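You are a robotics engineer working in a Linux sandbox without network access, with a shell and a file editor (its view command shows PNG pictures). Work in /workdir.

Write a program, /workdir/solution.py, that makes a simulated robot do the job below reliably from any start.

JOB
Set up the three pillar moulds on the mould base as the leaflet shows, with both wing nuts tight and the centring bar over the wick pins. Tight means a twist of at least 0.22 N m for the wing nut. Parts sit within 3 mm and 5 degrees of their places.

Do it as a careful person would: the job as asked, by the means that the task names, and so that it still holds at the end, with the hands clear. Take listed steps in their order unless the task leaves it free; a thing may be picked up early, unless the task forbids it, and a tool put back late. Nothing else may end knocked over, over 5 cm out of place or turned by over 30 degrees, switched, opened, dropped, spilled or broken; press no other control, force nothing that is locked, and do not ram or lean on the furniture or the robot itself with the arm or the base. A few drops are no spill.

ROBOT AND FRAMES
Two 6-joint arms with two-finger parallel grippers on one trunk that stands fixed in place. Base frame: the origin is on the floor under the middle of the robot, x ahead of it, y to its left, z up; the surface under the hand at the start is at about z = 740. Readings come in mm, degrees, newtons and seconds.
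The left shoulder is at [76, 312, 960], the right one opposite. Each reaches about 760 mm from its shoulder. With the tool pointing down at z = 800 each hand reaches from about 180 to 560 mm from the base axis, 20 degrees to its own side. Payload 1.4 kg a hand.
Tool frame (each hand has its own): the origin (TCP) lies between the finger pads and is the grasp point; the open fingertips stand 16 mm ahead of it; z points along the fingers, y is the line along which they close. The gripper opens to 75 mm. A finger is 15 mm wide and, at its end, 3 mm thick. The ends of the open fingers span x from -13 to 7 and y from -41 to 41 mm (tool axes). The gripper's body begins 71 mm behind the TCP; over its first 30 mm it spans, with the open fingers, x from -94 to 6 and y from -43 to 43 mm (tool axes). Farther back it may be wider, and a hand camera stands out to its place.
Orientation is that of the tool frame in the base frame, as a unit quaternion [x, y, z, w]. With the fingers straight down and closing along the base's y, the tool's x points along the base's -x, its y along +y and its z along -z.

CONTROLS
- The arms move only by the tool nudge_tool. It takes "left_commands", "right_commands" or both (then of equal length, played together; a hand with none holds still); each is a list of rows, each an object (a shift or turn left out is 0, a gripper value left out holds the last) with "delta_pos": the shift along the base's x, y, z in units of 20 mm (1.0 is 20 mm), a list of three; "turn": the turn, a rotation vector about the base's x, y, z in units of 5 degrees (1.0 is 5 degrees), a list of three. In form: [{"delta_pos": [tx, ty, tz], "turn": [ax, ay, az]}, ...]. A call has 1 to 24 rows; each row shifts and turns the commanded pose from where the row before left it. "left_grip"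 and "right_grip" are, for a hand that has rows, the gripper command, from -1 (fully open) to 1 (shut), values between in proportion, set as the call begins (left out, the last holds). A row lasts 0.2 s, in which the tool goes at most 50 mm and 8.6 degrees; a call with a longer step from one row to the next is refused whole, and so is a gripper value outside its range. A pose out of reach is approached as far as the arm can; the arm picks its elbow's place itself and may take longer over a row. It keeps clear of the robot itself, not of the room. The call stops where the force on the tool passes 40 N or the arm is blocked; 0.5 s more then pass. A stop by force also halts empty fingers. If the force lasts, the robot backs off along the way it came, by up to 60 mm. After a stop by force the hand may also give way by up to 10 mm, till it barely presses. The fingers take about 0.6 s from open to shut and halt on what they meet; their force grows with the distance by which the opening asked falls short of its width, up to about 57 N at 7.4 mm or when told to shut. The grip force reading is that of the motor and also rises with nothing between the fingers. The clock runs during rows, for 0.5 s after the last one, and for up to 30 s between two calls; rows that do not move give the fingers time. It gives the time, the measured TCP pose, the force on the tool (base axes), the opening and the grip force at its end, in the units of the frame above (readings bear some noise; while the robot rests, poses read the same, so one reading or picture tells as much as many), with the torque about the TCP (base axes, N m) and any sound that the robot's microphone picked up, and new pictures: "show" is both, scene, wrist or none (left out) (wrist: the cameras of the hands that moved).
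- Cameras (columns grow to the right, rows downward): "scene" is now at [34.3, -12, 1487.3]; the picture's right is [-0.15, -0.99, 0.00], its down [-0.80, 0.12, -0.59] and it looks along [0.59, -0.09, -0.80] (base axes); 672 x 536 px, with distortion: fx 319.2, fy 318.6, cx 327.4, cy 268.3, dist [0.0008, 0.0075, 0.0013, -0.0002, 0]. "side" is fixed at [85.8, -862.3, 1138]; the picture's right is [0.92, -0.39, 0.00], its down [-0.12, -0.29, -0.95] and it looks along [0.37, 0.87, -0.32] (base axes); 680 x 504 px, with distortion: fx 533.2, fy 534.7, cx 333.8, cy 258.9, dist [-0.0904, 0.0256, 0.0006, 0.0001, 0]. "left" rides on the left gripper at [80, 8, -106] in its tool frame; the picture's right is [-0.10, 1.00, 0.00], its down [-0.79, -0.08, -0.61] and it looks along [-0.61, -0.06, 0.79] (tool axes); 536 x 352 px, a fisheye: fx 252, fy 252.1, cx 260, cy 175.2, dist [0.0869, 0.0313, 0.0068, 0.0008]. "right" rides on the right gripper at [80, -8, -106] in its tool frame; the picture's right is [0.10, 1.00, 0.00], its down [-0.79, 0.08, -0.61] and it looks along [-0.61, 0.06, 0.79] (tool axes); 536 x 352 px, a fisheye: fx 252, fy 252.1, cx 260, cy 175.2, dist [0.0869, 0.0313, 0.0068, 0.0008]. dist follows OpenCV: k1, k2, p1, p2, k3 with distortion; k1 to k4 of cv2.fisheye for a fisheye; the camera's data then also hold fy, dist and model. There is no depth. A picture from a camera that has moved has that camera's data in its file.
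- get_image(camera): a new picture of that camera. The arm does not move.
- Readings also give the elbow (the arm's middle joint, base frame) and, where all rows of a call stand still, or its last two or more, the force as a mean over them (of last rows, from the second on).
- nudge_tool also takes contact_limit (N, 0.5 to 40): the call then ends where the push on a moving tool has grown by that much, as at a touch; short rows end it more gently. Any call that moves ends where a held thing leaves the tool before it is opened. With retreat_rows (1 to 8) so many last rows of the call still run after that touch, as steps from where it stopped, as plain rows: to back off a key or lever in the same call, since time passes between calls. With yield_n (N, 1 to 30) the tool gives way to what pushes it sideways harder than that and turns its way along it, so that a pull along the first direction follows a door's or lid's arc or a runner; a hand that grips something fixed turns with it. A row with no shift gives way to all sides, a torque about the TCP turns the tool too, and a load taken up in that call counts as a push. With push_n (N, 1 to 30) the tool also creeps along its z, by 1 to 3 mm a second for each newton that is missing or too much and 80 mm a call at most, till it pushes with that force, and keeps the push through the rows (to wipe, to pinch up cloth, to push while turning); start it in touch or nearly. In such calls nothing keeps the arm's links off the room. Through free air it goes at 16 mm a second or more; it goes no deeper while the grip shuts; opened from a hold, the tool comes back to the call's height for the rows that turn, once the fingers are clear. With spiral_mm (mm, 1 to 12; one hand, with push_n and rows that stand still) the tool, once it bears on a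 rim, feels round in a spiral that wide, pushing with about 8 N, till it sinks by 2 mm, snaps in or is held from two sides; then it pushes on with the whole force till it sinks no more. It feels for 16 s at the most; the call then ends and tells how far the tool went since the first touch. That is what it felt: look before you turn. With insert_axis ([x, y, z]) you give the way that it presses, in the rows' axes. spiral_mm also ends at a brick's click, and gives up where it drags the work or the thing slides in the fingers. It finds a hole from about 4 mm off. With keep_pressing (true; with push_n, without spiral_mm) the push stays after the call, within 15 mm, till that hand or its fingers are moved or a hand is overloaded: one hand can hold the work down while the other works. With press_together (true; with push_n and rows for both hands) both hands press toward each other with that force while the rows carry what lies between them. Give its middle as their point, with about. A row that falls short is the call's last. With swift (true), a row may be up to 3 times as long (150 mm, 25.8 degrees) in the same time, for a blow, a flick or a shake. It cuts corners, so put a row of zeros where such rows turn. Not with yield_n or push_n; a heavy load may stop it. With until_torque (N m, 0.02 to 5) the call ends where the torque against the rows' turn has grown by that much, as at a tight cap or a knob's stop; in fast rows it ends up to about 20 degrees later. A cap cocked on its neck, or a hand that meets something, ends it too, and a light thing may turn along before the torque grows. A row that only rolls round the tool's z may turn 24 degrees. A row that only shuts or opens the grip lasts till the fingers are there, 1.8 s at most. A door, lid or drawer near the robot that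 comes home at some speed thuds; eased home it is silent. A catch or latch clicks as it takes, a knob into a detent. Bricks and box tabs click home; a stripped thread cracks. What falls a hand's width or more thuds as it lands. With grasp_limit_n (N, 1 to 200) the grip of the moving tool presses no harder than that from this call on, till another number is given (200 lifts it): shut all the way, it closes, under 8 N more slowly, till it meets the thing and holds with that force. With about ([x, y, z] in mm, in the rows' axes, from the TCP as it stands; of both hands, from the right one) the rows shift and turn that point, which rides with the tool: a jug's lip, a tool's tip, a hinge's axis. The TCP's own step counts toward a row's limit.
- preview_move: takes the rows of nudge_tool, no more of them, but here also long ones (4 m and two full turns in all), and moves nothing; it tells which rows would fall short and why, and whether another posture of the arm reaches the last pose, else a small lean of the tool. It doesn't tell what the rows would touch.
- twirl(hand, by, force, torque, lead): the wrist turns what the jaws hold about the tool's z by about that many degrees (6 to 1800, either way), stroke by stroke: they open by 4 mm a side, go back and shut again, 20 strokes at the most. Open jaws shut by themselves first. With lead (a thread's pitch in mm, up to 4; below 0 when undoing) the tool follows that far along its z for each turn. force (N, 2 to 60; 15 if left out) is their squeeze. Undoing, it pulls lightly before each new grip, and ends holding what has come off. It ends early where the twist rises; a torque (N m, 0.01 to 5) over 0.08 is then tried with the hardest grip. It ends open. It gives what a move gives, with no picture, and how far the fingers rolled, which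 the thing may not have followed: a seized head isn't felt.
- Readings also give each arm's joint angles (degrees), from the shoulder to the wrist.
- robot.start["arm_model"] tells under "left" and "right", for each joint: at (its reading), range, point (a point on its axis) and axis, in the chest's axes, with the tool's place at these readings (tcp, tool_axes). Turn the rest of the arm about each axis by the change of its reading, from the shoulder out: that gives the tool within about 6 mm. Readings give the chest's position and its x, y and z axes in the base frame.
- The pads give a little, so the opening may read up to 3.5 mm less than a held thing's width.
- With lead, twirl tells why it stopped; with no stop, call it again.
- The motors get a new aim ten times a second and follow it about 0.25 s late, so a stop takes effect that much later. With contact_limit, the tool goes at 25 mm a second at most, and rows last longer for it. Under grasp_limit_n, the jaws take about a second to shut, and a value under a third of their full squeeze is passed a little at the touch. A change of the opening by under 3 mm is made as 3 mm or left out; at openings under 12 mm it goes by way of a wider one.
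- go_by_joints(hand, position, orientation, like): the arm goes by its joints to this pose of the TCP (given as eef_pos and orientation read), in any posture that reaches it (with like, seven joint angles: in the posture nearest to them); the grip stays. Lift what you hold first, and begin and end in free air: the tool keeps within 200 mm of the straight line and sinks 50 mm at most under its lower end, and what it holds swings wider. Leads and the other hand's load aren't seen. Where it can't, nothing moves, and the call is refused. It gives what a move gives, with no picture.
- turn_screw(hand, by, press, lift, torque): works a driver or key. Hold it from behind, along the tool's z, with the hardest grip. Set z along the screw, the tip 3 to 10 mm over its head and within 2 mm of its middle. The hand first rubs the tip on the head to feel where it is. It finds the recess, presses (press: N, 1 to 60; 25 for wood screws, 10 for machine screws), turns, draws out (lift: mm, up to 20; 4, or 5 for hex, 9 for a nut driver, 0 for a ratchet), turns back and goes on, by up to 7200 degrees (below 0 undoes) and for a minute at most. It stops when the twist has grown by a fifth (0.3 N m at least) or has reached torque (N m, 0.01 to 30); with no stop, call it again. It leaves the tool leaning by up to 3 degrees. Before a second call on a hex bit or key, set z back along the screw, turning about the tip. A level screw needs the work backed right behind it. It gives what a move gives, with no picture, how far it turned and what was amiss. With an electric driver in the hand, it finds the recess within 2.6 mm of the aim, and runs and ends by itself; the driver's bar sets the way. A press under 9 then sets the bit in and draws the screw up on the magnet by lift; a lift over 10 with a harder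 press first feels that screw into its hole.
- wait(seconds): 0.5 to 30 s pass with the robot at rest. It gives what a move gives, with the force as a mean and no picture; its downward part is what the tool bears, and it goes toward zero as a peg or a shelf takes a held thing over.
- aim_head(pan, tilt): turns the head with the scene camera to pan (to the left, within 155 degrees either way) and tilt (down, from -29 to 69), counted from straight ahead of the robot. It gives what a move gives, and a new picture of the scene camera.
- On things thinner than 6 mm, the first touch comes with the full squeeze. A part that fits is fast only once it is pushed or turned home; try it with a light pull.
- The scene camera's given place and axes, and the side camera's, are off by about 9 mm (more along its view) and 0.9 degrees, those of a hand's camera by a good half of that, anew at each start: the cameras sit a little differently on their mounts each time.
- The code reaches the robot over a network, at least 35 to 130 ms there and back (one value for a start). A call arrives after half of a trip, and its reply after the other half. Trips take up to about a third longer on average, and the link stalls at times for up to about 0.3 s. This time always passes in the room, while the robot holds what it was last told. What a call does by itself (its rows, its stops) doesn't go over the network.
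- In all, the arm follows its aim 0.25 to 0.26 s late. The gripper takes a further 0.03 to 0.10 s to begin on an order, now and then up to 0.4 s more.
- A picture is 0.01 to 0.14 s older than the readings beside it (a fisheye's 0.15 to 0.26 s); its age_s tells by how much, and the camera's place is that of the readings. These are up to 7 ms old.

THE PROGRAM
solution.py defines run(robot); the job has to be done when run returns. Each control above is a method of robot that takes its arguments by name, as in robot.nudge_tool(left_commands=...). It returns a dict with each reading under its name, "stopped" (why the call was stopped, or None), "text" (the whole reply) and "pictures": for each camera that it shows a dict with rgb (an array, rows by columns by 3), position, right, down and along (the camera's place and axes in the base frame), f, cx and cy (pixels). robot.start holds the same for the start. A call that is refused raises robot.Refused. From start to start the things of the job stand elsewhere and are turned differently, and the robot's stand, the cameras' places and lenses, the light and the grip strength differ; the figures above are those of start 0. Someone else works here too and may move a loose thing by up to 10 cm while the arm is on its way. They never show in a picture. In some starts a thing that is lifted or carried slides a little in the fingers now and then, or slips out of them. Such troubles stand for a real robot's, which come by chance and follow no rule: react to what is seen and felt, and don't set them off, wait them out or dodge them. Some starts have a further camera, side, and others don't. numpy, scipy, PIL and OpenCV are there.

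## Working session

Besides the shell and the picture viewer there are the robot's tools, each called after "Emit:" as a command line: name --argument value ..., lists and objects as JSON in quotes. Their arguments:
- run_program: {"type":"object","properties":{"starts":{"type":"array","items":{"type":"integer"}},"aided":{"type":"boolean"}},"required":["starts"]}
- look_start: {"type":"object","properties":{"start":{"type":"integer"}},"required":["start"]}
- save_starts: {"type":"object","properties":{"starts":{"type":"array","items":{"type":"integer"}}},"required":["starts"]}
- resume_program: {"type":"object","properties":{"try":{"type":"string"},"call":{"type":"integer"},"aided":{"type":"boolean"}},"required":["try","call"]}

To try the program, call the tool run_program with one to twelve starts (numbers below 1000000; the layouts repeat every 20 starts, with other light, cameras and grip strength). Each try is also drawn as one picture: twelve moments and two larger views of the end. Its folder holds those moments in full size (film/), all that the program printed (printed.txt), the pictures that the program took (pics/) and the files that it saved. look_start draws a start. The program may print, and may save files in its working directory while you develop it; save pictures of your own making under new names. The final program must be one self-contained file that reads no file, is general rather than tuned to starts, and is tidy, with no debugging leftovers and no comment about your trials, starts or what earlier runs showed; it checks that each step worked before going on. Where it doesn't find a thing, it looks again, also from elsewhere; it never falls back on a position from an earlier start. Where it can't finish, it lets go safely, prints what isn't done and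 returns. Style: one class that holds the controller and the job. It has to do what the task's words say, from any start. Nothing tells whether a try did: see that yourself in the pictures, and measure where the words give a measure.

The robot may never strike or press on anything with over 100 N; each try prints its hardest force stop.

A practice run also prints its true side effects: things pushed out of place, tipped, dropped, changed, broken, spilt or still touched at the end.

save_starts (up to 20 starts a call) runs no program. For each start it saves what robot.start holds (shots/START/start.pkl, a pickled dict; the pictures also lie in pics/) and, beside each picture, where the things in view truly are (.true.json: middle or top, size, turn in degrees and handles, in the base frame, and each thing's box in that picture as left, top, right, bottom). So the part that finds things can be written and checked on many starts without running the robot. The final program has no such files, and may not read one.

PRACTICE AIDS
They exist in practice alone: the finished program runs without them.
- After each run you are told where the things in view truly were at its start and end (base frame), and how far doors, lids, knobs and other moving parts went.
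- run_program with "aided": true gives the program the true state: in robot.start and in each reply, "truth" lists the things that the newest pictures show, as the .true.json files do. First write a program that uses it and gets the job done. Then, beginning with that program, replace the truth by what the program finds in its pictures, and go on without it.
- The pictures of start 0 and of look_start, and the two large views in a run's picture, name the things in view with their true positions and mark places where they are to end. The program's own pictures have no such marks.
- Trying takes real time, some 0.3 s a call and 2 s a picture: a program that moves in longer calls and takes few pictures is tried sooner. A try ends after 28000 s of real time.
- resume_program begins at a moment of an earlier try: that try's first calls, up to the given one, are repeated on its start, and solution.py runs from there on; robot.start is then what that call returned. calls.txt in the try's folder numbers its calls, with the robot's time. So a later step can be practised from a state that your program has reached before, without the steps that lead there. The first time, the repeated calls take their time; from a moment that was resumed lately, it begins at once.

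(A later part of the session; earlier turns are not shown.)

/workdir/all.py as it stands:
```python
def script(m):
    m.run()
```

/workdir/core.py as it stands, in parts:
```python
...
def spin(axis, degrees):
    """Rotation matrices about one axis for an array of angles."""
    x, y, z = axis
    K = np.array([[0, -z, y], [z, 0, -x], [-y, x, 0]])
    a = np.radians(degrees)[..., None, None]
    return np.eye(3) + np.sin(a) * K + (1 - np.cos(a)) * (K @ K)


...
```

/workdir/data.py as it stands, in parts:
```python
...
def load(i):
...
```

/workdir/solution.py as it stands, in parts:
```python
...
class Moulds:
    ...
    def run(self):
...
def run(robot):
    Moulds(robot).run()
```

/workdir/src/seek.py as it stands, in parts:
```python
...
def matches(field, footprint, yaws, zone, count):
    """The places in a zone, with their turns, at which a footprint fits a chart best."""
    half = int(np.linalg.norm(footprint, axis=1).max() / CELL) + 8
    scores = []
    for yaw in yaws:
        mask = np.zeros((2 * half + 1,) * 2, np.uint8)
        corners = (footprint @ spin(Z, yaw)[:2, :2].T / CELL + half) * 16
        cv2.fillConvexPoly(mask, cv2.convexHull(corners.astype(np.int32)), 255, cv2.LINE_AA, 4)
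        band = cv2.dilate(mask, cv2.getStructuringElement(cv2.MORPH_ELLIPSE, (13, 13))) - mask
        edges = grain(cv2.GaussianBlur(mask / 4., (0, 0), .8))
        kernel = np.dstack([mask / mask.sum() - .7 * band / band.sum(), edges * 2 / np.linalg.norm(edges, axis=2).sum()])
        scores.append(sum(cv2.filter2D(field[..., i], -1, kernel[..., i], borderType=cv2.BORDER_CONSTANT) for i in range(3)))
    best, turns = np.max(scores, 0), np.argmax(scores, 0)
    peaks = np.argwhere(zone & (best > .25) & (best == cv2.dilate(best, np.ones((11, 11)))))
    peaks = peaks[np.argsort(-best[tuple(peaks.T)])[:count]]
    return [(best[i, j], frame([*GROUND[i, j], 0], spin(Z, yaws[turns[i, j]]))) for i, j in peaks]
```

```bash
cd /workdir && ls runs/046_start109/pics | tail -24; cat runs/046_start109/pics/130_right.json | head -c 700; echo; cat data.py; cat mk.py; ls -la --time-style=full-iso runs/046_start109 runs/046_start109/pics | tail -8;  ls -la --time-style=full-iso runs/046_start*/printed.txt
```

```text
117_right.json
117_right.png
120_right.json
120_right.png
126_left.json
126_left.png
130_left.json
130_left.png
133_left.json
133_left.png
136_left.json
136_left.png
140_left.json
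140_left.png
144_right.json
144_right.png
148_right.json
148_right.png
151_right.json
151_right.png
154_right.json
154_right.png
158_right.json
158_right.png

# offline access to the calibration runs 030/031
import sys,glob,os,pickle,importlib.util,base64
sys.path.insert(0,'/workdir/src')
import numpy as np, cv2
np.set_printoptions(precision=1,suppress=True,linewidth=200)
def rundir(i): return glob.glob(f'/workdir/runs/03[01]_start{i}')[0]
def files(d):
    fs=sorted((f for f in glob.glob(f'{d}/pics/*.png') if not os.path.basename(f).startswith('000') and 'scene' not in f and 'side' not in f),key=lambda f:int(os.path.basename(f).split('_')[0]))
    return fs
def load(i):
    d=rundir(i); P=lambda n:pickle.load(open(f'{d}/{n}.pkl','rb'))
    snaps=P('snaps')
    for s,f in zip(snaps,files(d)): s['rgb']=cv2.imread(f)[...,::-1].copy()
    st=P('start')
    for c,p in st['pictures'].items(): p['rgb']=cv2.imread(f'/workdir/shots/{i}/pics/000_{c}.png')[...,::-1].copy()
    tr={}
    for L in [P('scene')['truth']]+[s['truth'] for s in snaps]:
        for t in L or []: tr[t['name'],tuple(t['centre'])]=t
    return dict(start=st,scene=P('scene'),scene2=P('scene2'),snaps=snaps,state=pickle.load(open(glob.glob(f'{d}/state*.pkl')[0],'rb')),truth=list(tr.values()))
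# mk.py [script.py [run call]]
import sys,base64
def body(f):
    t=open(f).read(); return (t.split('#--\n',1)[1] if '#--\n' in t else t).strip('\n')
main='\n\n\n'.join(body('src/'+f+'.py') for f in ('vis','kin','shapes','seek','ctl'))+'\n\n'+body('src/find.py')+'\n\n'+body('src/job.py')+'\n'
open('core.py','w').write(main)
if len(sys.argv)>1:
    st='STATES = {}'
    if len(sys.argv)>2:
        b=lambda f:base64.b64encode(open(f'runs/{sys.argv[2]}/{f}.pkl','rb').read()).decode()
        st=f"STATES = dict(state='{b('state'+sys.argv[3])}', start='{b('start')}')"
    main+='\n\n'+st+'\n'+body('devtail.py')+'\n'+body(sys.argv[1])+'\n'
open('solution.py','w').write(main)
-rw-r--r-- 1 agent agent    274 1970-01-01 00:00:00.000000000 +0000 148_right.json
-rw-r--r-- 1 agent agent 242094 1970-01-01 00:00:00.000000000 +0000 148_right.png
-rw-r--r-- 1 agent agent    271 1970-01-01 00:00:00.000000000 +0000 151_right.json
-rw-r--r-- 1 agent agent 243605 1970-01-01 00:00:00.000000000 +0000 151_right.png
-rw-r--r-- 1 agent agent    275 1970-01-01 00:00:00.000000000 +0000 154_right.json
-rw-r--r-- 1 agent agent 219211 1970-01-01 00:00:00.000000000 +0000 154_right.png
-rw-r--r-- 1 agent agent    275 1970-01-01 00:00:00.000000000 +0000 158_right.json
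-rw-r--r-- 1 agent agent 229505 1970-01-01 00:00:00.000000000 +0000 158_right.png
-rw-r--r-- 1 agent agent  52 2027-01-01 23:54:00.699983902 +0000 runs/046_start103/printed.txt
-rw-r--r-- 1 agent agent  52 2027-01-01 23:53:05.458597030 +0000 runs/046_start105/printed.txt
-rw-r--r-- 1 agent agent  94 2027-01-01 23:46:57.140759919 +0000 runs/046_start107/printed.txt
-rw-r--r-- 1 agent agent   0 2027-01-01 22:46:36.142006220 +0000 runs/046_start109/printed.txt
-rw-r--r-- 1 agent agent  52 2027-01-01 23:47:57.268340945 +0000 runs/046_start110/printed.txt
-rw-r--r-- 1 agent agent  95 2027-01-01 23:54:38.292224080 +0000 runs/046_start111/printed.txt
-rw-r--r-- 1 agent agent 137 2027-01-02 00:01:04.297145252 +0000 runs/046_start112/printed.txt
-rw-r--r-- 1 agent agent  52 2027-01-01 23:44:36.385309042 +0000 runs/046_start13/printed.txt
-rw-r--r-- 1 agent agent  52 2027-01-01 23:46:58.261958491 +0000 runs/046_start16/printed.txt
-rw-r--r-- 1 agent agent 170 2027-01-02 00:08:29.578736332 +0000 runs/046_start17/printed.txt
-rw-r--r-- 1 agent agent  87 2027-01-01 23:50:19.577307612 +0000 runs/046_start2/printed.txt
-rw-r--r-- 1 agent agent  86 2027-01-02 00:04:11.056151572 +0000 runs/046_start6/printed.txtcat: runs/046_start109/pics/130_right.json: No such file or directory
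```

```bash
cd /workdir && sed -n '95,131p' runs/046_start109/calls.txt | tr '\n' ';'; echo; ls runs/046_start109/pics/*.png | wc -l; grep -c get_image runs/046_start109/calls.txt; cat runs/046_start109/pics/158_right.json; sed -n '97,135p' runs/046_start110/log.txt | cut -c1-170
```

```text
95 176.1 s nudge_tool;96 177.2 s wait;97 177.3 s get_image;98 187.7 s nudge_tool;99 188.8 s wait;100 194.2 s nudge_tool;101 195.4 s wait;102 195.5 s get_image;103 199.3 s nudge_tool;104 200.4 s wait;105 200.4 s get_image;106 203.2 s nudge_tool;107 204.2 s wait;108 204.3 s get_image;109 207.1 s nudge_tool;110 208.1 s wait;111 208.2 s get_image;112 211.1 s nudge_tool;113 212.2 s wait;114 212.3 s get_image;115 215.8 s nudge_tool;116 220.3 s nudge_tool;117 221.4 s wait;118 221.5 s get_image;119 225.2 s nudge_tool;120 226.3 s wait;121 226.4 s get_image;122 228.5 s nudge_tool;123 229.6 s wait;124 229.7 s get_image;125 232.8 s nudge_tool;126 233.9 s wait;127 234.0 s get_image;128 236.3 s nudge_tool;129 237.4 s wait;130 237.4 s get_image;
45
40
{"position": [520.1, -435.6, 1134.0], "right": [0.7773, -0.5926, 0.2114], "down": [-0.6136, -0.6396, 0.4631], "along": [-0.1392, -0.4897, -0.8607], "f": 252.0, "cx": 260.0, "cy": 175.2, "fy": 252.1, "dist": [0.0869, 0.0313, 0.0068, 0.0008], "model": "fisheye", "age_s": 0.23}   fit#377 clamp board pic[120] score 0.72 seen 1122 d [ 0.9 -0.4  0.  -0.1  0.1 -0. ]
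   fit#378 clamp board pic[120] score 0.72 seen 1122 d [ 0.9 -0.4  0.  -0.1  0.1 -0. ]
121 229.8 nudge r n15  [ 396.2 -455.2  968.7] F[1.8 0.  0.5] o75.0 
122 230.8 wait r n0 {'seconds': 0.5} [ 396.2 -455.2  968.7] F[ 1.7 -1.3  0.3] o75.0 
   fit#379 clamp board pic[123] score 0.70 seen 1190 d [ 0.  -0.1  0.3  0.   0.   0.1]
   fit#380 clamp board pic[123] score 0.70 seen 1190 d [ 0.  -0.1  0.3  0.   0.   0.1]
124 233.7 nudge r n10  [ 490.1 -399.5  964. ] F[-2.6  1.2  0. ] o75.0 
125 234.7 wait r n0 {'seconds': 0.5} [ 490.1 -399.5  964. ] F[-3.1  0.1 -0.7] o75.0 
   fit#381 clamp board pic[126] score 0.69 seen 996 d [ 0.1  1.4 -0.6 -0.1  0.2  0. ]
   fit#382 clamp board pic[126] score 0.69 seen 996 d [ 0.   1.4 -0.6 -0.1  0.2  0. ]
127 237.9 nudge r n12  [ 565.7 -466.1  966.1] F[-0.7  0.  -0.2] o75.0 
128 239.1 wait r n0 {'seconds': 0.5} [ 565.7 -466.1  966.1] F[-0.1  0.2 -0.1] o75.0 
   fit#383 clamp board pic[129] score 0.74 seen 944 d [-0.   0.1  0.2  0.1 -0.5 -0. ]
   fit#384 clamp board pic[129] score 0.74 seen 944 d [-0.   0.1  0.2  0.1 -0.5 -0. ]
130 241.3 nudge r n7  [ 509.9 -343.3  979.6] F[ 1.2 -0.1  1.8] o75.0 
131 242.4 wait r n0 {'seconds': 0.5} [ 509.8 -343.3  979.6] F[ 2.2 -0.5  0.3] o75.0 
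   fit#385 clamp board pic[132] score 0.76 seen 1036 d [ 0.1  1.1  0.3 -0.1 -0.   0. ]
   fit#386 clamp board pic[132] score 0.76 seen 1036 d [ 0.1  1.1  0.3 -0.1 -0.   0. ]
   fit#387 leaflet pic[102, 106, 109, 112, 115, 120, 123, 126, 129, 132] score 0.86 seen 2543 d [-0.1  0.5  0.3 -0.2 -0.1  0.7]
   fit#388 large wick pin pic[102, 106, 109, 112, 115, 120, 123, 126, 129, 132] score 0.88 seen 292 d [ 1.  -0.5 -0.2  0.2 -1.1 -0.2]
   fit#389 medium wick pin pic[102, 106, 109, 112, 115, 120, 123, 126, 129, 132] score 0.85 seen 421 d [ 1.2 -0.2 -0.9  0.9 -0.5 -0.9]
   fit#390 small wick pin pic[102, 106, 109, 112, 115, 120, 123, 126, 129, 132] score 0.89 seen 443 d [ 1.9  0.7 -0.3  1.2 -0.8 -1. ]
   fit#391 clamp plate pic[102, 106, 109, 112, 115, 120, 123, 126, 129, 132] score 0.77 seen 4741 d [ 0.8  0.1 -0.5 -0.3  0.1 -0.1]
   fit#392 clamp plate pic[102, 106, 109, 112, 115, 120, 123, 126, 129, 132] score 0.62 seen 4738 d [ 0.7  0.2 -0.5 -0.7  0.1 -0.1]
   fit#393 clamp plate pic[102, 106, 109, 112, 115, 120, 123, 126, 129, 132] score 0.39 seen 4860 d [-0.6 -1.5 -8.1  2.2 -0.3 -0.1]
   fit#394 clamp plate pic[102, 106, 109, 112, 115, 120, 123, 126, 129, 132] score 0.41 seen 4880 d [-0.6 -1.7 -8.  -0.8  0.8 -0.2]
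   fit#395 clamp plate pic[102, 106, 109, 112, 115, 120, 123, 126, 129, 132] score 0.26 seen 4350 d [-0.6  1.8  7.3 -2.2 -0.3 -0.1]
   fit#396 clamp plate pic[102, 106, 109, 112, 115, 120, 123, 126, 129, 132] score 0.37 seen 4448 d [-0.9  1.9  7.8 -1.3 -0.2 -0.1]
   fit#397 clamp plate pic[102, 106, 109, 112, 115, 120, 123, 126, 129, 132] score 0.28 seen 4515 d [ 1.9  1.9  4.9 -2.4 -1.8  0.3]
   fit#398 clamp plate pic[102, 106, 109, 112, 115, 120, 123, 126, 129, 132] score 0.28 seen 4497 d [ 0.4 -0.9  3.4 -3.  -1.6  0.3]
   fit#399 clamp plate pic[102, 106, 109, 112, 115, 120, 123, 126, 129, 132] score 0.28 seen 5052 d [-0.2  0.9 -0.   6.7  0.2 -0.2]
   fit#400 clamp plate pic[102, 106, 109, 112, 115, 120, 123, 126, 129, 132] score 0.28 seen 5075 d [-0.2  0.8 -0.7  7.2  0.2 -0.2]
   fit#401 clamp plate pic[102, 106, 109, 112, 115, 120, 123, 126, 129, 132] score 0.23 seen 4734 d [ 0.4 -0.4 -0.8  1.6  1.6  0.1]
   fit#402 clamp plate pic[102, 106, 109, 112, 115, 120, 123, 126, 129, 132] score 0.25 seen 4911 d [ 0.4 -1.2 -0.6 -8.8 -0.6 -0.1]
   fit#403 large seal pic[102, 106, 109, 112, 115, 120, 123, 126, 129, 132] score 0.75 seen 611 d [-0.2  0.3  4.7  2.2  0.9  0.1]
   fit#404 large seal pic[102, 106, 109, 112, 115, 120, 123, 126, 129, 132] score 0.44 seen 466 d [  2.2  -2.   -0.6 -18.1  -2.5  -0.3]
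   fit#405 large seal pic[102, 106, 109, 112, 115, 120, 123, 126, 129, 132] score 0.21 seen 550 d [ 0.9  1.2 -1.   2.   1.1  0.1]
   fit#406 large seal pic[102, 106, 109, 112, 115, 120, 123, 126, 129, 132] score 0.25 seen 483 d [-0.3 -0.3 -2.1  1.8 -3.8 -0.2]
   fit#407 large seal pic[102, 106, 109, 112, 115, 120, 123, 126, 129, 132] score 0.22 seen 276 d [ 1.8  2.6 -5.7 -1.   4.8  0. ]
```

```bash
cd /workdir && cp -r src src_old10 && python - <<'EOF'
p='src/seek.py'; t=open(p).read()
t=t.replace("""    scores = []
    for yaw in yaws:""","""    best, turns = np.zeros((2,) + zone.shape)
    for yaw in yaws:""")
t=t.replace("""        scores.append(sum(cv2.filter2D(field[..., i], -1, kernel[..., i], borderType=cv2.BORDER_CONSTANT) for i in range(3)))
    best, turns = np.max(scores, 0), np.argmax(scores, 0)
""","""        score = sum(cv2.filter2D(field[..., i], -1, kernel[..., i], borderType=cv2.BORDER_CONSTANT) for i in range(3))
        best, turns = np.maximum(score, best), np.where(score > best, yaw, turns)
""")
t=t.replace("spin(Z, yaws[turns[i, j]])","spin(Z, turns[i, j])")
open(p,'w').write(t)
EOF
python mk.py && python mem.py | head -18
```

```text
import (95, 99)
init (124, 124)
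views (211, 211)
leaflet (205, 217) [0, 2] 0.1
plate (208, 265) [0, 55] 7.7
[array([ 458., -526.,  757.])]
seal (208, 266) [0, 55] 2.5
[array([367., 162., 749.]), array([354., -61., 744.]), array([321.,   7., 745.])]
nut (209, 266) [0, 55] 3.6
[array([ 323., -455.,  754.]), array([ 358., -393.,  760.])]
tube (209, 271) [0, 58] 21.2
[array([457.,  55., 747.]), array([483., 159., 747.]), array([576., 252., 754.])]
bar (225, 273) [0, 58] 7.6
[array([ 416., -668.,  745.])]
pin (225, 273) [0, 0] 0.0
[]
plan large seal (225, 273) [0, 1] 0.7
plan medium seal (225, 273) [0, 1] 0.7
```

```bash
cd /workdir && for r in 13 110; do echo == $r; grep -n -i "force" runs/046_start$r/log.txt | grep -v "grasp_limit" | cut -c1-260 | head; done; for r in 2 6 17 107 111 112; do echo == $r; cat runs/046_start$r/printed.txt; done
```

```text
== 13
== 110
== 2
small seal: it is not where it was
The moulds are set up.
calls 1303 real 3789 cpu 143
== 6
wing nut: something is in the way
The moulds are set up.
calls 1594 real 4655 cpu 153
== 17
small seal: it is not where it was
small seal: things are not where they were
wing nut: it slipped out of the fingers
The moulds are set up.
calls 1517 real 4915 cpu 151
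== 107
wing nut: the fingers did not close on it
The moulds are set up.
calls 1203 real 3590 cpu 137
== 111
large seal: things are not where they were
The moulds are set up.
calls 1448 real 4065 cpu 159
== 112
small seal: things are not where they were
wing nut: the fingers did not close on it
The moulds are set up.
calls 1457 real 4436 cpu 141
```

```bash
cd /workdir && for r in 13 110; do echo == $r; grep -n -E "stopped" runs/046_start$r/log.txt | grep -v "torque" | cut -c1-260 | head; done; for r in 2 6 13 16 17 103 105 107 110 111 112; do python - <<EOF
import pickle,numpy as np
C=pickle.load(open('runs/046_start$r/calls.pkl','rb'))
F=[(round(max(np.linalg.norm(c[3]['left_force']),np.linalg.norm(c[3]['right_force']))),c[0]) for c in C]
print($r,sorted(F)[::-1][:5],[ (c[0],c[3]['stopped'][:60]) for c in C if c[3]['stopped'] and 'torque' not in c[3]['stopped']])
EOF
done
```

```text
== 13
308:149 312.5 nudge l n1 {'left_grip': 1.0, 'grasp_limit_n': 20} [250.9 277.7 768.9] F[-0.6  0.7  0.5] o4.0 stopped in row 1 (left hand): the force on the tool passed its limit at 40 N (the readings are from after the stop); the commanded pose is now the measu
== 110
1726:803 1343.3 nudge r n1 {'right_grip': 1.0, 'grasp_limit_n': 25} [ 610.5 -547.3  787.3] F[-4.1  1.6  1.3] o9.6 stopped in row 1 (right hand): the force on the tool passed its limit at 40 N (the readings are from after the stop); the commanded pose is now th
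2 [(22, 359), (21, 358), (19, 351), (18, 357), (16, 380)] []
6 [(25, 794), (24, 793), (18, 792), (15, 775), (15, 774)] []
13 [(35, 667), (34, 666), (24, 665), (21, 320), (18, 664)] [(149, 'stopped in row 1 (left hand): the force on the tool passed i')]
16 [(15, 425), (15, 371), (15, 313), (13, 370), (13, 308)] []
17 [(23, 373), (21, 372), (19, 502), (19, 501), (17, 371)] [(942, 'stopped in row 5 (left hand): the held thing left the tool; ')]
103 [(18, 433), (14, 432), (11, 321), (10, 1330), (10, 799)] []
105 [(22, 435), (22, 311), (21, 436), (21, 356), (21, 335)] []
107 [(17, 421), (17, 312), (16, 365), (14, 1162), (13, 420)] []
110 [(25, 321), (22, 320), (19, 319), (18, 313), (16, 312)] [(803, 'stopped in row 1 (right hand): the force on the tool passed ')]
111 [(17, 384), (15, 435), (14, 491), (13, 490), (13, 383)] []
112 [(14, 688), (14, 452), (12, 689), (12, 687), (12, 402)] []
```

```bash
cd /workdir && sed -n '290,330p' runs/046_start13/log.txt | cut -c1-330; echo; sed -n '1712,1745p' runs/046_start110/log.txt | cut -c1-330
```

```text
   fit#546 wing nut pic[134, 138] score 0.56 seen 20 d [-1.5 -1.1  2.2 -0.1  3.   0.6]
   fit#547 wing nut pic[134, 138] score 0.19 seen 41 d [-1.1 -0.  -0.8 -0.3  1.2  0.2]
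   fit#548 centring bar pic[134, 138] score 0.92 seen 65 d [-1.1 -0.2  0.6  4.2  2.4 -1.7]
>> INSPECT large seal ([236.0, 297.0, 755.0], 0, 2) ([238.0, 299.0, 755.0], 114.0, 0)
>> PLAN large seal left cost 3.9 final True grasp 2 [235.8 296.8 748.9] [355.6 -26.5 759.3] tilts 2 0 0
139 295.2 nudge l n1 {'left_grip': 0.4933333333333333, 'grasp_limit_n': 200} [231.3 325.2 855.6] F[ 0.2  0.9 -0.4] o19.1 
140 300.8 nudge l n24  [257.5 278.3 811.9] F[0.2 1.  1.2] o19.1 
141 302.1 nudge l n3  [257.4 278.2 811.9] F[0.5 1.1 1.6] o19.1 
142 303.2 wait r n0 {'seconds': 0.5} [ 117.2 -399.   990.4] F[0.7 0.2 0.6] o74.9 
   fit#549 seal board pic[143] score 0.81 seen 598 d [ 2.1  0.9 -0.5  0.   0.   0. ]
   fit#550 seal board pic[143] score 0.73 seen 609 d [ 0.4  1.1  0.1  0.1 -0.3  0.2]
   fit#551 large seal pic[143] score 0.73 seen 215 d [-0.3  0.2  0.2 -0.   0.   0. ]
   fit#552 large seal pic[143] score 0.72 seen 215 d [-0.3  0.2  0.2 -0.   0.   0. ]
144 305.1 nudge l n5  [252.1 277.7 788.2] F[-0.2 -0.7  0.8] o19.1 
145 306.5 nudge l n4  [253.5 277.5 774.9] F[ 0.4 -0.2  1.5] o19.1 
146 307.8 nudge l n3  [251.5 277.4 767.8] F[1.  0.7 5.3] o19.1 
147 309.1 nudge l n3  [251.6 277.7 767.8] F[-1.4  0.3  5.4] o19.1 
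148 310.3 nudge l n3  [251.4 278.  767.7] F[-0.5 -0.6  4.5] o19.1 
149 312.5 nudge l n1 {'left_grip': 1.0, 'grasp_limit_n': 20} [250.9 277.7 768.9] F[-0.6  0.7  0.5] o4.0 stopped in row 1 (left hand): the force on the tool passed its limit at 40 N (the readings are from after the stop); the commanded pose is now the measured one | stops so far: 1, the hardest at 40 N | stopped in row 1 (left ha
150 314.8 nudge l n8  [249.7 277.5 798.9] F[ 0.5  0.2 -0.9] o4.0  | stops so far: 1, the hardest at 40 N
151 320.5 nudge l n24  [337.3 -21.4 873.7] F[-0.2 -0.2  2.3] o4.0  | stops so far: 1, the hardest at 40 N
152 322.1 nudge l n5  [332.5 -18.4 801.5] F[-0.2  0.6  0.2] o4.0  | stops so far: 1, the hardest at 40 N
153 323.4 nudge l n3  [332.5 -18.8 793.7] F[-0.1 -0.1  0.4] o4.0  | stops so far: 1, the hardest at 40 N
154 324.6 nudge l n3  [333.7 -18.  792.3] F[ 3.4 -3.9 -0.5] o4.0  | stops so far: 1, the hardest at 40 N
155 325.9 nudge l n3  [332.7 -19.1 793.5] F[-0.1  0.9 -0.4] o4.0  | stops so far: 1, the hardest at 40 N
156 327.1 nudge l n3  [333.5 -19.7 795.3] F[-1.1  0.1 -0.6] o4.0  | stops so far: 1, the hardest at 40 N
>> hover [-0.2 -1.1 11.3 -0.1  0.1 -0.1] [-1.1, 0.1, -0.6]
157 328.3 wait r n0 {'seconds': 0.5} [ 117.3 -399.   990.3] F[-0.1  0.7  0.1] o74.9  | stops so far: 1, the hardest at 40 N
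   fit#553 base pic[158] score 0.55 seen 1295 d [-0.  -0.2  2.1 -0.7  0.1 -0.2]
   fit#554 base pic[158] score 0.55 seen 1295 d [-0.  -0.2  2.1 -0.7  0.1 -0.2]
   fit#555 large seal pic[158] score 0.67 seen 203 d [ 3.6  0.1 -1.5 -0.9 -0.8 -0.1]
   fit#556 large seal pic[158] score 0.57 seen 196 d [-1.5  0.4  0.7  2.3  6.2 -0. ]
   fit#557 large seal pic[158] score 0.69 seen 194 d [ 3.6  0.1 -1.5 -0.9 -1.  -0.1]
>> HOLD [ 3.6  0.1 -1.5 -0.9 -1.  -0.1] ([358.0, -23.0, 777.0], -91, 1) ([359.0, -21.0, 779.0], -16.0, 1)
159 329.8 nudge l n3  [331.9 -23.8 791.5] F[-1.5  2.   0. ] o4.0  | stops so far: 1, the hardest at 40 N
160 331.0 nudge l n3  [331.9 -24.8 790.4] F[ 0.5 -0.8  0.2] o4.0  | stops so far: 1, the hardest at 40 N
161 332.3 nudge l n3  [331.3 -23.8 790.1] F[-0.3 -0.5 -1. ] o4.0  | stops so far: 1, the hardest at 40 N
>> hover [ 0.2 -0.2  5.1 -0.  -0.1 -0.1] [-0.3, -0.5, -1.0]
162 333.4 wait r n0 {'seconds': 0.5} [ 117.3 -399.   990.3] F[ 0.1 -0.6  0.1] o74.9  | stops so far: 1, the hardest at 40 N
   fit#558 base pic[163] score 0.59 seen 1384 d [-0.1 -0.4  1.9 -0.6  0.  -0.1]
   fit#559 base pic[163] score 0.59 seen 1381 d [-0.1 -0.3  1.9 -0.6  0.  -0.1]

792 1324.9 nudge r n1 {'right_grip': 0.1466666666666666, 'grasp_limit_n': 200} [ 600.7 -512.   831. ] F[ 0.1 -0.3 -1. ] o32.0 
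793 1330.3 nudge r n24  [ 563.9 -527.9  866.6] F[-0.7  0.5 -0.4] o32.0 
794 1332.9 nudge r n10  [ 589.4 -532.3  818.1] F[-0.1  1.   0.5] o32.0 
795 1334.0 wait r n0 {'seconds': 0.5} [ 589.4 -532.3  818.1] F[-0.3  0.9  0. ] o32.0 
   fit#1249 clamp board pic[796] score 0.78 seen 1153 d [ 0.6 -0.8 -1.   0.   0.1 -0.2]
   fit#1250 clamp board pic[796] score 0.78 seen 1153 d [ 0.6 -0.8 -1.1  0.   0.1 -0.2]
   fit#1251 wing nut pic[796] score 0.66 seen 124 d [-0.1 -0.3 -0.1 -0.  -0.  -1.1]
   fit#1252 wing nut pic[796] score 0.67 seen 124 d [-0.2 -0.3 -0.1 -0.  -0.  -1.2]
797 1335.8 nudge r n5  [ 597.1 -541.5  797.8] F[-1.7  0.8  0.2] o32.0 
798 1337.2 nudge r n4  [ 600.9 -545.1  785.5] F[-1.6  0.5  0.6] o32.0 
799 1338.4 nudge r n3  [ 607.3 -548.2  785.6] F[-1.1  0.8  2. ] o32.0 
800 1339.6 nudge r n3  [ 608.5 -549.9  785.4] F[0.1 0.  2. ] o31.9 
801 1340.8 nudge r n3  [ 609.8 -549.4  785.5] F[1.7 0.6 2.7] o31.9 
802 1342.0 nudge r n3  [ 609.2 -550.1  784.8] F[1.8 0.5 3.7] o31.9 
803 1343.3 nudge r n1 {'right_grip': 1.0, 'grasp_limit_n': 25} [ 610.5 -547.3  787.3] F[-4.1  1.6  1.3] o9.6 stopped in row 1 (right hand): the force on the tool passed its limit at 40 N (the readings are from after the stop); the commanded pose is now the measured one | stops so far: 1, the hardest at 40 N | stopped in row 1 (r
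804 1345.5 nudge r n8  [ 610.  -547.4  814.7] F[ 0.  -0.1 -1.4] o9.5  | stops so far: 1, the hardest at 40 N
805 1348.0 nudge r n9  [ 564.5 -395.9  811.3] F[-0.3  0.2  0.1] o9.5  | stops so far: 1, the hardest at 40 N
806 1349.1 wait r n0 {'seconds': 0.5} [ 564.5 -395.9  811.3] F[ 0.1 -0.6  0.8] o9.5  | stops so far: 1, the hardest at 40 N
   fit#1253 clamp board pic[807] score 0.79 seen 480 d [ 0.8 -1.  -1.2 -0.2  0.2 -0.1]
   fit#1254 clamp board pic[807] score 0.80 seen 516 d [ 2.   1.  -3.5 -0.6 -0.3 -0.4]
   fit#1255 wing nut pic[807] score 0.15 seen 101 d [-0.1  0.1  0.1  0.   0.1 -0. ]
   fit#1256 wing nut pic[807] score 0.18 seen 98 d [-0.4  0.1 -0.3 -0.  -0.   0. ]
   fit#1257 wing nut pic[807] score 0.15 seen 101 d [-0.1  0.   0.   0.   0.1 -0. ]
>> HOLD [0. 0. 0. 0. 0. 0.] ([557.0, -396.0, 787.0], -120, 117) ([571.0, -394.0, 784.0], -119.0, 117)
808 1351.7 nudge r n9  [ 563.1 -395.   791.7] F[-0.2 -0.6  0.4] o9.5  | stops so far: 1, the hardest at 40 N
809 1353.3 nudge r n5  [ 562.4 -394.1  782.6] F[-1.1 -0.1  1.1] o9.5  | stops so far: 1, the hardest at 40 N
810 1354.7 nudge r n4  [ 562.4 -393.6  781.7] F[-1.5  0.3  1.6] o9.5  | stops so far: 1, the hardest at 40 N
811 1356.1 nudge r n4  [ 562.3 -396.   781.6] F[-0.6  0.6  5.1] o9.5  | stops so far: 1, the hardest at 40 N
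>> lower [-0.1 -0.6  2.7 -0.4  0.1 -0.2] [-0.6, 0.6, 5.1]
812 1357.3 nudge r n3  [ 562.5 -395.7  782.6] F[-1.4  0.   0.1] o9.5  | stops so far: 1, the hardest at 40 N
813 1358.3 nudge r n1 {'right_grip': 0.22666666666666668, 'grasp_limit_n': 200} [ 562.5 -396.   782.4] F[-1.8  0.2  0.4] o29.5  | stops so far: 1, the hardest at 40 N
814 1360.3 nudge r n7  [ 548.5 -384.9  820. ] F[ 1.6  0.6 -0.2] o29.5  | stops so far: 1, the hardest at 40 N
815 1363.8 nudge r n14  [ 551.2 -395.4  842.2] F[-2.1 -0.1 -1. ] o29.5  | stops so far: 1, the hardest at 40 N
816 1364.9 wait r n0 {'seconds': 0.5} [ 551.2 -395.4  842.2] F[-2.4  0.  -0.5] o29.5  | stops so far: 1, the hardest at 40 N
```

```bash
cd /workdir && for n in 120 130 140 150; do echo $n $(awk -v n=$n 'length>n' solution.py | wc -l); done; python -c "import black" 2>&1; python -c "import autopep8" 2>&1; python -c "import yapf" 2>&1; python --version; cat ed.py
```

```text
120 96
130 42
140 16
150 8
Traceback (most recent call last):
  File "<string>", line 1, in <module>
    import black
ModuleNotFoundError: No module named 'black'
Traceback (most recent call last):
  File "<string>", line 1, in <module>
    import autopep8
ModuleNotFoundError: No module named 'autopep8'
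Traceback (most recent call last):
  File "<string>", line 1, in <module>
    import yapf
ModuleNotFoundError: No module named 'yapf'
Python 3.13.15
def edit(f,*pairs):
    s=open(f).read()
    for a,b in pairs:
        assert s.count(a)==1,(s.count(a),a)
        s=s.replace(a,b,1)
    open(f,'w').write(s)
def cut(f,a,b,new):
    s=open(f).read(); i=s.index(a); j=len(s) if b is None else s.index(b,i); open(f,'w').write(s[:i]+new+s[j:])
```

```bash
cd /workdir && cp core.py tmp/core_before_tidy.py && cat > wrapit.py <<'EOF'
import io,tokenize,sys
LIM=120
def breaks(src):
    out={}; stack=[]
    toks=list(tokenize.generate_tokens(io.StringIO(src).readline))
    for t,n in zip(toks,toks[1:]):
        if t.type==tokenize.OP and t.string in '([{': stack.append(t.end[1])
        elif t.type==tokenize.OP and t.string in ')]}': stack.pop()
        if stack and n.start[0]==t.end[0] and n.start[1]>t.end[1] and n.type not in (tokenize.NL,):
            if n.string in ('for',): pr=0
            elif n.string in ('if','and','or'): pr=1
            elif t.string==',': pr=2
            elif n.string in ('+','-','&'): pr=3
            else: continue
            out.setdefault(t.end[0],[]).append((len(stack),pr,t.end[1],n.start[1],stack[-1]))
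    return out
for f in sys.argv[1:]:
    src=open(f).read(); cls=f.endswith(('find.py','job.py'))
    head,body=(src.split('#--\n',1)) if cls else ('',src)
    if cls: body='class A:\n'+body
    skip=set()
    while True:
        lines=body.split('\n'); B=breaks(body)
        todo=[i for i,l in enumerate(lines) if len(l)>LIM and l not in skip]
        if not todo: break
        i=todo[0]; l=lines[i]
        c=[b for b in B.get(i+1,[]) if b[2]<=LIM and b[4]+len(l)-b[3]<len(l)-8 and b[4]<70]
        fit=[b for b in c if b[4]+len(l)-b[3]<=LIM]
        c=[b for b in c if b[0]==min(x[0] for x in (fit or c))] if not fit else fit
        if not c: skip.add(l); print('MANUAL',f,l.strip()); continue
        b=min(c,key=lambda b:(b[0],b[1],-b[2]))
        lines[i:i+1]=[l[:b[2]],' '*b[4]+l[b[3]:]]; body='\n'.join(lines)
    if cls: body=head+'#--\n'+body[len('class A:\n'):]
    open(f,'w').write(body)
EOF
cp -r src src_old11; python wrapit.py src/{vis,kin,shapes,seek,ctl,find,job}.py; python mk.py; diff tmp/core_before_tidy.py core.py | grep '^>' | cut -c3-
```

```text
MANUAL src/vis.py """A picture with its camera, its colours divided by the camera's cast, and the channels in which edges are sought."""
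MANUAL src/vis.py """Try shifts within reach pixels, across the line of sight or on the level; gives the pose that the views bear out best."""
MANUAL src/ctl.py The elbow turns by pace degrees a row at most. A stretched arm swings, so it goes slower and in a move of its own."""
MANUAL src/ctl.py """The least distance from the tall loose parts of a hand that sinks under each pose, as it does on starting off."""
MANUAL src/find.py _, labels, _, centres = cv2.connectedComponentsWithStats((v.channels[..., 4] > 120 * BRASSY).astype(np.uint8))
MANUAL src/find.py footprint = put(rest, corners(thing))[:, :2] if thing.footprint is None else np.array(thing.footprint, float)
MANUAL src/find.py axis=1) / 200 + self.chance.uniform(0, .2, len(poses))
MANUAL src/find.py """The better fit, if there is one, of a long part that has been slid along itself and so matches a wrong fit in most edges."""
MANUAL src/job.py """The cost of working on a part with the tool at each pose; infinite where it is out of reach or meets something.
MANUAL src/job.py """Tool poses drawn at random, with their pads' points and closing lines: pinches from any side, and the proper grasps askew."""
MANUAL src/job.py """Poses of the part, turned by R and then about the vertical, on free and level spots between it and the base."""
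MANUAL src/job.py fine = (room(arm, q) > 2) & (q[..., 2] > 50) & (room(arm, back) > 0) & (back[..., 2] > 46) & [not g.touch for g in nut.grasps]
MANUAL src/job.py if stopped or miss[2] < -6 or np.linalg.norm(miss[:2]) > 6 or (miss[2] < 1.5 and before - miss[2] < 1.2 and push > .7 * force):
MANUAL src/job.py if part is not self.bar and np.linalg.norm(miss[:2]) < (7 if part.kind == 'nut' else 2.2) and -10 < miss[2] < 2.2 and part.T[2, 2] > .996:
    return Bag(sign=sign, style=style, tint=tint, planes=np.unique(hull.equations.round(5), axis=0),
               edges=np.array(rows),
        brass, glare = (np.minimum(r, g) - b) / total / .24, np.clip((v.rgb[..., 1].astype(np.float32) - 218) / 55, 0,
                                                                     1)
            rows.append(np.c_[put(T, e[:, :3]), e[:, 3:6] @ T[:3, :3].T, e[:, 12],
                              np.tile([s.style == 'line', *CHANNELS[s.tint]], (len(e), 1))])
    return Bag(P=put(inv(T), e[:, :3]), uv=uv, normal=unit(along[:, ::-1] * [1, -1]), line=e[:, 7] > 0,
               channels=e[:, 8:],
    stiff = np.diag([0] * 6 + [(np.linalg.norm(v.T[:3, 3] - T[:3, 3]) / v.f[0] / slack) ** 2 for v in views
                               for _ in 'uv'])
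    shifts = (np.outer(a, across)
              + np.outer(b, np.cross(axis, across))) * np.linalg.norm(middle - last.T[:3, 3]) / last.f[0]
            votes = votes + np.concatenate([sample(v.grain,
                                                   lens(v, points @ B)).reshape(len(B), -1) @ doubled[::stride].ravel()
    return Bag(**{'kind': kind, 'name': kind, 'slope': np.eye(3), 'shape': shape, 'blocks': np.array(blocks, float),
                  'T': None,
                  'grasps': [], 'seated': False, 'tried': [], 'phantoms': [], 'pinches': [], 'flat': False,
                  'footprint': None, 'sure': .6, 'push': 4, 'shake': 3, 'leans': [0],
                  'give': [1.2, .3, 1.2, .7, 1.5, .7], **more})
        shape += [rod(r + 1.1, 16.75, DECK, x, sign=-1, style=None),
                  rod(r + 1.1, 18.74, 18.75, x, sign=0, style='line'),
    return make_thing('board', [box(*s, pitch=6) for s in sides], [block(xs, ys, (0, zs[1])) for xs, ys, zs in sides],
                      name=name,
    sheet = solid([(x + t, y, z) for x, z in ((0, 0), (147, 258)) for t in (0, 2) for y in (-210, 210)], pitch=8,
                  style='limb')
    return make_thing('leaflet', [sheet], [block((-6, 200), (-215, 215), (-10, 305))], slope=turn(29.7 * Y),
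                      footprint=[(x, y) for x in (0, 60) for y in (-212, 212)],
    return make_thing('tray', [box((-152, 152), (-104, 104), (0, 48), pitch=8)],
                      [block((-160, 160), (-112, 112), (0, 58))],
    grasps = [tip_grasp(np.array([0, side * (r - 1.6), 6.]), tilt, 3, middle=True) for side in (-1, 1)
              for tilt in (-24, -12, 0, 12, 24, 36, 46)]
                      pinches=[([(0, 0, 6)] * 2, Y, 2 * r)], grasps=grasps, rise=7, mouth=1.5, force=20,
                      give=[2.5, .4, 1.2, 2, 2, .5], looks=[(0, 13, 'red', [0])])
    return make_thing('pin', shape, [drum(2, 0, 126)], name=size + ' wick pin',
                      home=frame([SIZES[size][0], 0, PIN_FOOT]),
                      pinches=[([Z * 30, Z * 96], Y, 4)], flat=True,
                      same=np.r_[ROUND, ROUND @ frame(Z * 126, turn(X * 180))], grasps=grasps, rise=31, mouth=17.5,
                      force=200, push=22, leans=[0, 90],
    return make_thing('tube', shape, [drum(r - 4, 0, 77)], name=size + ' tube', home=frame([x, 0, SEAL_FLOOR]),
                      same=same,
                      pinches=[([Z * 8, Z * 72], Y, 2 * r - 8)],
                      grasps=[grasp(Z * 67, tilt, 2 * r - 8) for tilt in range(-48, 85, 12)], rise=122, mouth=9,
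                      force=15, shake=5, leans=[0, 90],
                      looks=[(0, 84, 'shade', [0]), (90, r - 6, 'grey', range(0, 180, 10)),
                             (50, 35, 'grey', range(0, 360, 20))])
    grasps += [tip_grasp(np.array([27.85, 0, 0]), tilt, 23, yaw, middle=True) for tilt in (-12, 0, 12, 24)
               for yaw in (90, 270)]
                      home=frame(Z * SHOULDER), same=np.array([np.eye(4), frame(Z * 6, turn(X * 180))]),
                      pinches=[([(-100, 0, 3), (100, 0, 3)], Y, 56)], flat=True, grasps=grasps, rise=42, mouth=14,
                      force=40, shake=5,
    grasps = [tip_grasp(np.array([x, 0, 2.5]), tilt, 16, cost=(x / 40) ** 2) for x in (-30, 0, 30)
              for tilt in (-15, 0, 15, 30, 42)]
                      home=frame(Z * (SHOULDER + 6)), same=ROUND[::12], pinches=[([(-68, 0, 6), (68, 0, 6)], Y, 16)],
                      grasps=grasps, rise=36, force=200, give=[1.5, .3, 1.2, .7, 5, .7],
    shape += [solid([(side * a, y, z) for a, z in wing for y in (-1.4, 1.4)], tint='brass', pitch=1.5)
              for side in (-1, 1)]
                      name='wing nut', home=frame([x, 0, STUD]), same=ROUND[::12],
                      pinches=[([Z * 13, Z * 16], X, 39), ([Z * 8] * 2, Z, 19), ([Z * 4] * 2, Y, 14)], flat=True,
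                      grasps=grasps, rise=12, mouth=1, force=25, tight=False, leans=[0, 116],
        weight = sample(np.pad(v.free[2:-2, 2:-2], 2), uv) * np.clip(400 * sight[..., 2] / (sight * sight).sum(2), 0,
                                                                     1) ** 2
        total = total + np.dstack([sample(tint_map(v, tint).clip(0, 1), uv),
                                   grain(sample(v.channels[..., :3], uv))]) * weight[..., None]
        kernel = np.dstack([mask / mask.sum() - .7 * band / band.sum(),
                            edges * 2 / np.linalg.norm(edges, axis=2).sum()])
ERROR_SPREAD = np.array([[5, 5, 12, .8, .8, .8], [.7, .7, .7, 2.5, 2, 2.5], [.1, .04, .04, .25, .3, .3],
                         [8, 8, 3, .5, .4, .1]])
FINGER = np.array([(6.5, 17.5, -36), (6.5, 7.05, -11), (6.5, 2.2, 16), (6.5, 0, 16), (-7.6, 0, 16), (-20.8, 0, 0),
                   (-34.7, 0, -24)])
ASIDE = np.array([(0, 0), (0, 0), (1.8, 0), (-1.8, 0), (0, 1.4), (0, -1.4), (3.4, 0), (-3.4, 0), (2, 2), (-2, 2),
                  (-2, -2), (2, -2)])
        self.seals, self.pins, self.tubes = ([make(size) for size in SIZES]
                                             for make in (make_seal, make_pin, make_tube))
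        body += [make_thing('shoulder', None, [drum(62, 890, 1010)], T=frame(arm.points[0] * [1, 1, 0]))
                 for arm in self.arms]
            if stopped and (options or 'force' in stopped
                            or np.linalg.norm((carried(arm, leg[-1]) - self.pose(arm))[:3, 3]) > 25):
            if np.linalg.norm((put(T, point)
                               - put(at, point)) * [1, 1, .5]) < within and np.linalg.norm(gap(T, at)[3:]) < 1:
        self.call('nudge_tool', **{arm.side + '_commands': [{}], arm.side + '_grip': 1 - arm.opening / 37.5},
                  grasp_limit_n=force)
        tall = [p for p in self.tubes + self.pins if p.T is not None and not p.seated and p is not skip
                and abs(p.T[2, 2]) > .5]
                                np.linalg.norm(turn_of(path[1:, :3, :3] @ path[:-1, :3, :3].swapaxes(1, 2)),
                                               axis=1) / 7)
            free = self.clearance(arm, path,
                                  floor=np.where(np.linalg.norm(away[..., :2], axis=2).min(1) > 80, TALL - 15, TABLE))
        return max((fit(views, thing.shape, start, doubt, others, prior=thing.T, slack=slack, mates=mates)
                    for start in (T, thing.T)),
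        v.free = 1 - cv2.dilate(cv2.morphologyEx(self.blind(arm) & dark, cv2.MORPH_OPEN, np.ones((3, 3))),
                                np.ones((7, 7)))
        riders = [p for p in self.parts if p.T is not None
                  and (p.seated if mark is self.base else distance(mark, p.T[None, :3, 3])[0] < 10)]
        side, tilt, roll, stand = spread((-75, -50, -25, 0, 25, 50, 75), (0, 15, 30, 45, 60), range(-135, 136, 45),
                                         ranges)
            worth *= np.minimum(np.linalg.norm(eyes[:, :3, 3] - eyes[chosen[-1], :3, 3], axis=1, keepdims=True) / 120,
                                1)
                    q, play, rest, seen, weight, known = map(np.array,
                                                             zip(*[(s.q, s.play, s.rest, s.T, s.weight, s.mark.T)
                                                                   for s in arm.sights]))
                    out.append((weight @ gap(carried(arm, q, play) @ rest @ arm.mount @ seen,
                                             known)[..., None]).ravel())
                out += [((lens(m.view, put(inv(arm.mount), m.P)) - m.uv) * m.normal).sum(1) * m.weight
                        for m in arm.marks]
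        starts = [slide([v], shape, frame((T - v.T)[:3, 3] * nearer) @ T, 9, turns=(-2, 0, 2))
                  for nearer in (-.06, -.03, .03)]
            return max((fit([v], shape, T, [20] * 3 + [5] * 3, reaches=(6, 5, 3, 2, 2)) for T in starts),
                       key=lambda f: f.score)
            for i, n in ((0, 14), (1, 10), (2, 3), (4, 9), (5, 10))
                                   for a, b in (corners[i:i + 2], corners[i:i + 2] * [1, -1, 1])], 1)
        offset, weight = match(v, Bag(uv=uv, normal=normal, line=np.zeros(len(P), bool),
                                      channels=np.array([CHANNELS[None]])), reach)
        middle = np.linalg.solve(sum(across) + np.eye(3) / 1e3,
                                 sum(a @ v.T[:3, 3] for a, (v, _) in zip(across, sightings)) + middle / 1e3)
        return max((fit(views, part.shape, frame(middle, R[i]) @ frame(-centre), [3, 3, 3, 15, 15, 15],
                        reaches=(4, 3, 3, 2, 2), slack=.5)
            f = fit(views, thing.shape, slide(views, thing.shape, T, 12), [20, 20, 10, 1, 1, 4],
                    reaches=(6, 5, 3, 2, 2), prior=T)
        return max((fit(views, thing.shape, slide(views, thing.shape, S, 12, others, turns=(-8, 0, 8), level=True),
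                        [4, 4, 4, 6, 6, 6],
            if known.T is not None and first.grasps and not (known is self.base
                                                             and first.kind in ('seal', 'nut', 'plate')):
            taken = any(t.T is not None
                        and distance(t, middle_of(thing, f.T)[None])[0] < (0 if t.kind == 'board' else 4)
                for thing, zone in zip(self.boards + self.furniture,
                                       (y > left + 100, y < left - 100, x > ahead + 90, x > ahead + 90)):
                found = fit(views, part.shape, part.T, [4, 4, 3, 8, 8, 8], self.around(part, part.T), (6, 4, 3, 2, 2),
                            slack=1)
        middles = [mark.T[:3, 3] + afresh * self.chance.uniform(-70, 70, 3) * [1, 1, 0]
                   for mark in self.boards + [self.base] * afresh]
        cost = np.interp(self.least_gap(np.linspace(eyes, middle + 0 * eyes, 30, axis=1)[:, :-3], 0, skip), [0, 20],
                         [2, 0])
        cost += np.arange(len(poses)) / len(poses) + np.linalg.norm(eyes - middle,
                                                                    axis=1) / 200 + self.chance.uniform(0, .2, len(poses))
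        found = max((fit([own], held.part.shape, frame(x * X) @ held.T, doubt, others, (6, 4, 3, 2, 2), held.first)
                     for x in (0, -3, 3)),
            way_in = np.minimum(*(self.headroom(arm, ways[0, fine] @ frame(-back * Z), min(75, opening), part)
                                  for back in (BACK, 22)))
            cost[at[fine]] = np.where(free > 0,
                                      worn + 12 / spare[fine] + 6 / (abs(free) + .5) + (q[0, fine, 5] / 150) ** 2
                                      + np.interp(q[:, fine, 2].min(0), [28, 36, 48], [12, 5, 0])
                                      + np.interp(way_in, [0, 15], [7, 0])
        cost = np.array([[self.awkwardness(arm, part, (places @ g.T).reshape(-1, 4, 4), aims,
                                           g.width + (gape or g.gape), rise, g.touch)
                          .reshape(places.shape[:2]) + g.cost / 2 for g in grasps or part.grasps]
                         for arm in self.arms]).swapaxes(1, 2)
                cost = own + np.maximum(*(self.awkwardness(arm, part, poses, poses[:, :3, 3], width + gape, 30, touch)
                                          for gape in (0, 13)))
        outline = np.column_stack(spread(*(np.linspace(-h, h, 2 + int(h / 8)) for h in half[:2]),
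                                         [15])) @ ROUND[::24 // yaws, :3, :3].swapaxes(1, 2)
        cost = np.array([[self.awkwardness(arm, part, places @ g.T, places[:, :3, 3] + 12 * Z, 50, part.rise + 4, False)
                          + 20 * (g.width < 30)
            return Bag(cost=cost.min(), arm=self.arms[i], grasp=grasps[k], start=start[1][i, 0, k], end=end[1][i, j, k],
                       final=final)
        if not max(g.width * (.3 if g.rough else 1) - 5,
                   1) < width < g.width + (8 if g.rough else 3 if force < 200 else .5):
        first = moved(frame(),
                      gap(inv(self.pose(arm)) @ part.T @ g.T, frame()) * [1, 0, 1, 0, 1, 0]) @ g.twist @ inv(g.T)
        self.grip(arm, np.clip(max(held.width, held.grasp.width - 1) + (7 if held.part.kind == 'plate' else 11), 14,
                               75))
        poses = frames(T[:3, 3] + [s * r + Z * h for h in (10, 50) for r in (50, 80, 110) for s in ring(1, 0, n=12)],
                       T[:3, :3])
        behind = np.linspace(feet, feet + (feet - eyes) * ((TABLE - feet[:, 2]) / (feet - eyes)[:, 2])[:, None], 8,
                             axis=1)
        free = np.min([distance(t, behind).min(1) for t in self.things if t.T is not None and t is not arm.held.part],
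                      0)
        for again, aside in enumerate((ASIDE[1:6] * 1.4
                                       if part.kind == 'nut' else ASIDE) @ [np.cross(across, Z), across]):
            part.seated, part.T = True, frame(home[:3, 3] + miss[2] * Z,
                                              spin(Z, angle(Z, X, part.T[:3, 0]))) if part.kind == 'nut' else home
        undone = [f'{p.name} not in place'
                  for p in self.parts if not p.seated] + ['wing nut not tight' for n in self.nuts if not n.tight]
```

```bash
cd /workdir && cp src_old11/*.py src/ && sed -i 's/np\.linalg\.norm(/norm(/g' src/*.py && sed -i 's/^import numpy as np$/import numpy as np\nfrom numpy.linalg import norm/' src/vis.py && grep -n "np.linalg.norm\|\bnorm\b[^(]" src/*.py; awk 'length>120 {print FILENAME": "$0}' src/{vis,kin,shapes,seek,ctl,find,job}.py | wc -l; cat > replay.py <<'EOF'
# replay.py RUN: feeds a recorded dev run to the present dev build and compares the calls
import sys,glob,os,pickle,json,time
import numpy as np, cv2
import solution as S
d=os.path.abspath('runs/'+sys.argv[1])
C={c[0]:c for c in pickle.load(open(d+'/calls.pkl','rb'))}
num=lambda f:int(os.path.basename(f).split('_')[0])
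fs=sorted((f for f in glob.glob(d+'/pics/*.png') if num(f)),key=num)
def pic(f):
    p=json.load(open(f[:-3]+'json')); p['rgb']=cv2.imread(f)[...,::-1].copy(); return p
def flat(k):
    return np.array([x for a in sorted(k) for x in (np.ravel([r.get('delta_pos',[0]*3)+r.get('turn',[0]*3) for r in k[a]]) if 'commands' in a else [k[a]] if not isinstance(k[a],str) else [])],float)
class R:
    class Refused(Exception): pass
    def __init__(s):
        s.start=pickle.load(open(d+'/start.pkl','rb')); s.n=0; s.worst=0; s.last=None
        for c,p in s.start['pictures'].items(): p['rgb']=cv2.imread(f'{d}/pics/000_{c}.png')[...,::-1].copy()
    def __getattr__(s,name):
        def f(**k):
            s.n+=1
            if name=='get_image':
                assert s.n not in C,(s.n,'extra picture')
                return dict(pictures={k['camera']:pic(fs.pop(0))},truth=[])
            n,nm,kk,r=C[s.n]
            a,b=flat(k),flat(kk)
            if nm!=name or a.shape!=b.shape or abs(a-b).max()>.02: print('DIFFERS at',s.n,nm,name,a.shape,b.shape,a.shape==b.shape and abs(a-b).max(),'worst before',s.worst); os._exit(0)
            s.worst=max(s.worst,abs(a-b).max())
            return dict(r,pictures={'scene':pic(fs.pop(0))} if name=='aim_head' else {})
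        return f
os.makedirs('tmp/replay'+sys.argv[1],exist_ok=True); os.chdir('tmp/replay'+sys.argv[1])
r=R(); t=time.time(); S.run(r); print(sys.argv[1],'calls',r.n,'of',max(C),'worst',r.worst,round(time.time()-t))
EOF
python mk.py all.py; (timeout 560 python replay.py 046_start17 & timeout 560 python replay.py 046_start112; wait); python mk.py
```

```text
src/find.py:179:        length = max((found.T[:3, :3] * np.ptp(corners(part), axis=0)).T * [1, 1, 0], key=np.linalg.norm)
89
```

```bash
cd /workdir && sed -i "s/s.worst); os._exit(0)/s.worst,flush=True); os._exit(0)/" replay.py && python mk.py all.py; time (timeout 560 python replay.py 046_start17 & timeout 560 python replay.py 046_start112; wait); python mk.py
```

```text
DIFFERS at 26 nudge_tool nudge_tool (54,) (54,) 0.06009378127693027 worst before 0.004251114920401755
DIFFERS at 75 nudge_tool nudge_tool (72,) (72,) 0.049754918961323835 worst before 0.010606978976960613
real	0m26.834s
user	0m45.228s
sys	0m0.378s
```

```bash
cd /workdir && python - <<'EOF'
t=open('replay.py').read()
t=t.replace("if nm!=name or a.shape!=b.shape or abs(a-b).max()>.02: print('DIFFERS at',s.n,nm,name,a.shape,b.shape,a.shape==b.shape and abs(a-b).max(),'worst before',s.worst,flush=True); os._exit(0)\n            s.worst=max(s.worst,abs(a-b).max())",
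"s.worst+=abs(a).sum()\n            if nm!=name: print('DIFFERS at',s.n,nm,name,'sum',s.worst,flush=True); os._exit(0)")
open('replay.py','w').write(t)
EOF
python mk.py all.py; time (timeout 560 python replay.py 046_start17 & timeout 560 python replay.py 046_start112; wait); python mk.py
```

```text
DIFFERS at 155 nudge_tool wait sum 1987.5530325830318
small seal: things are not where they were
DIFFERS at 270 wait nudge_tool sum 3680.161095332235
real	1m29.115s
user	2m52.869s
sys	0m0.623s
```

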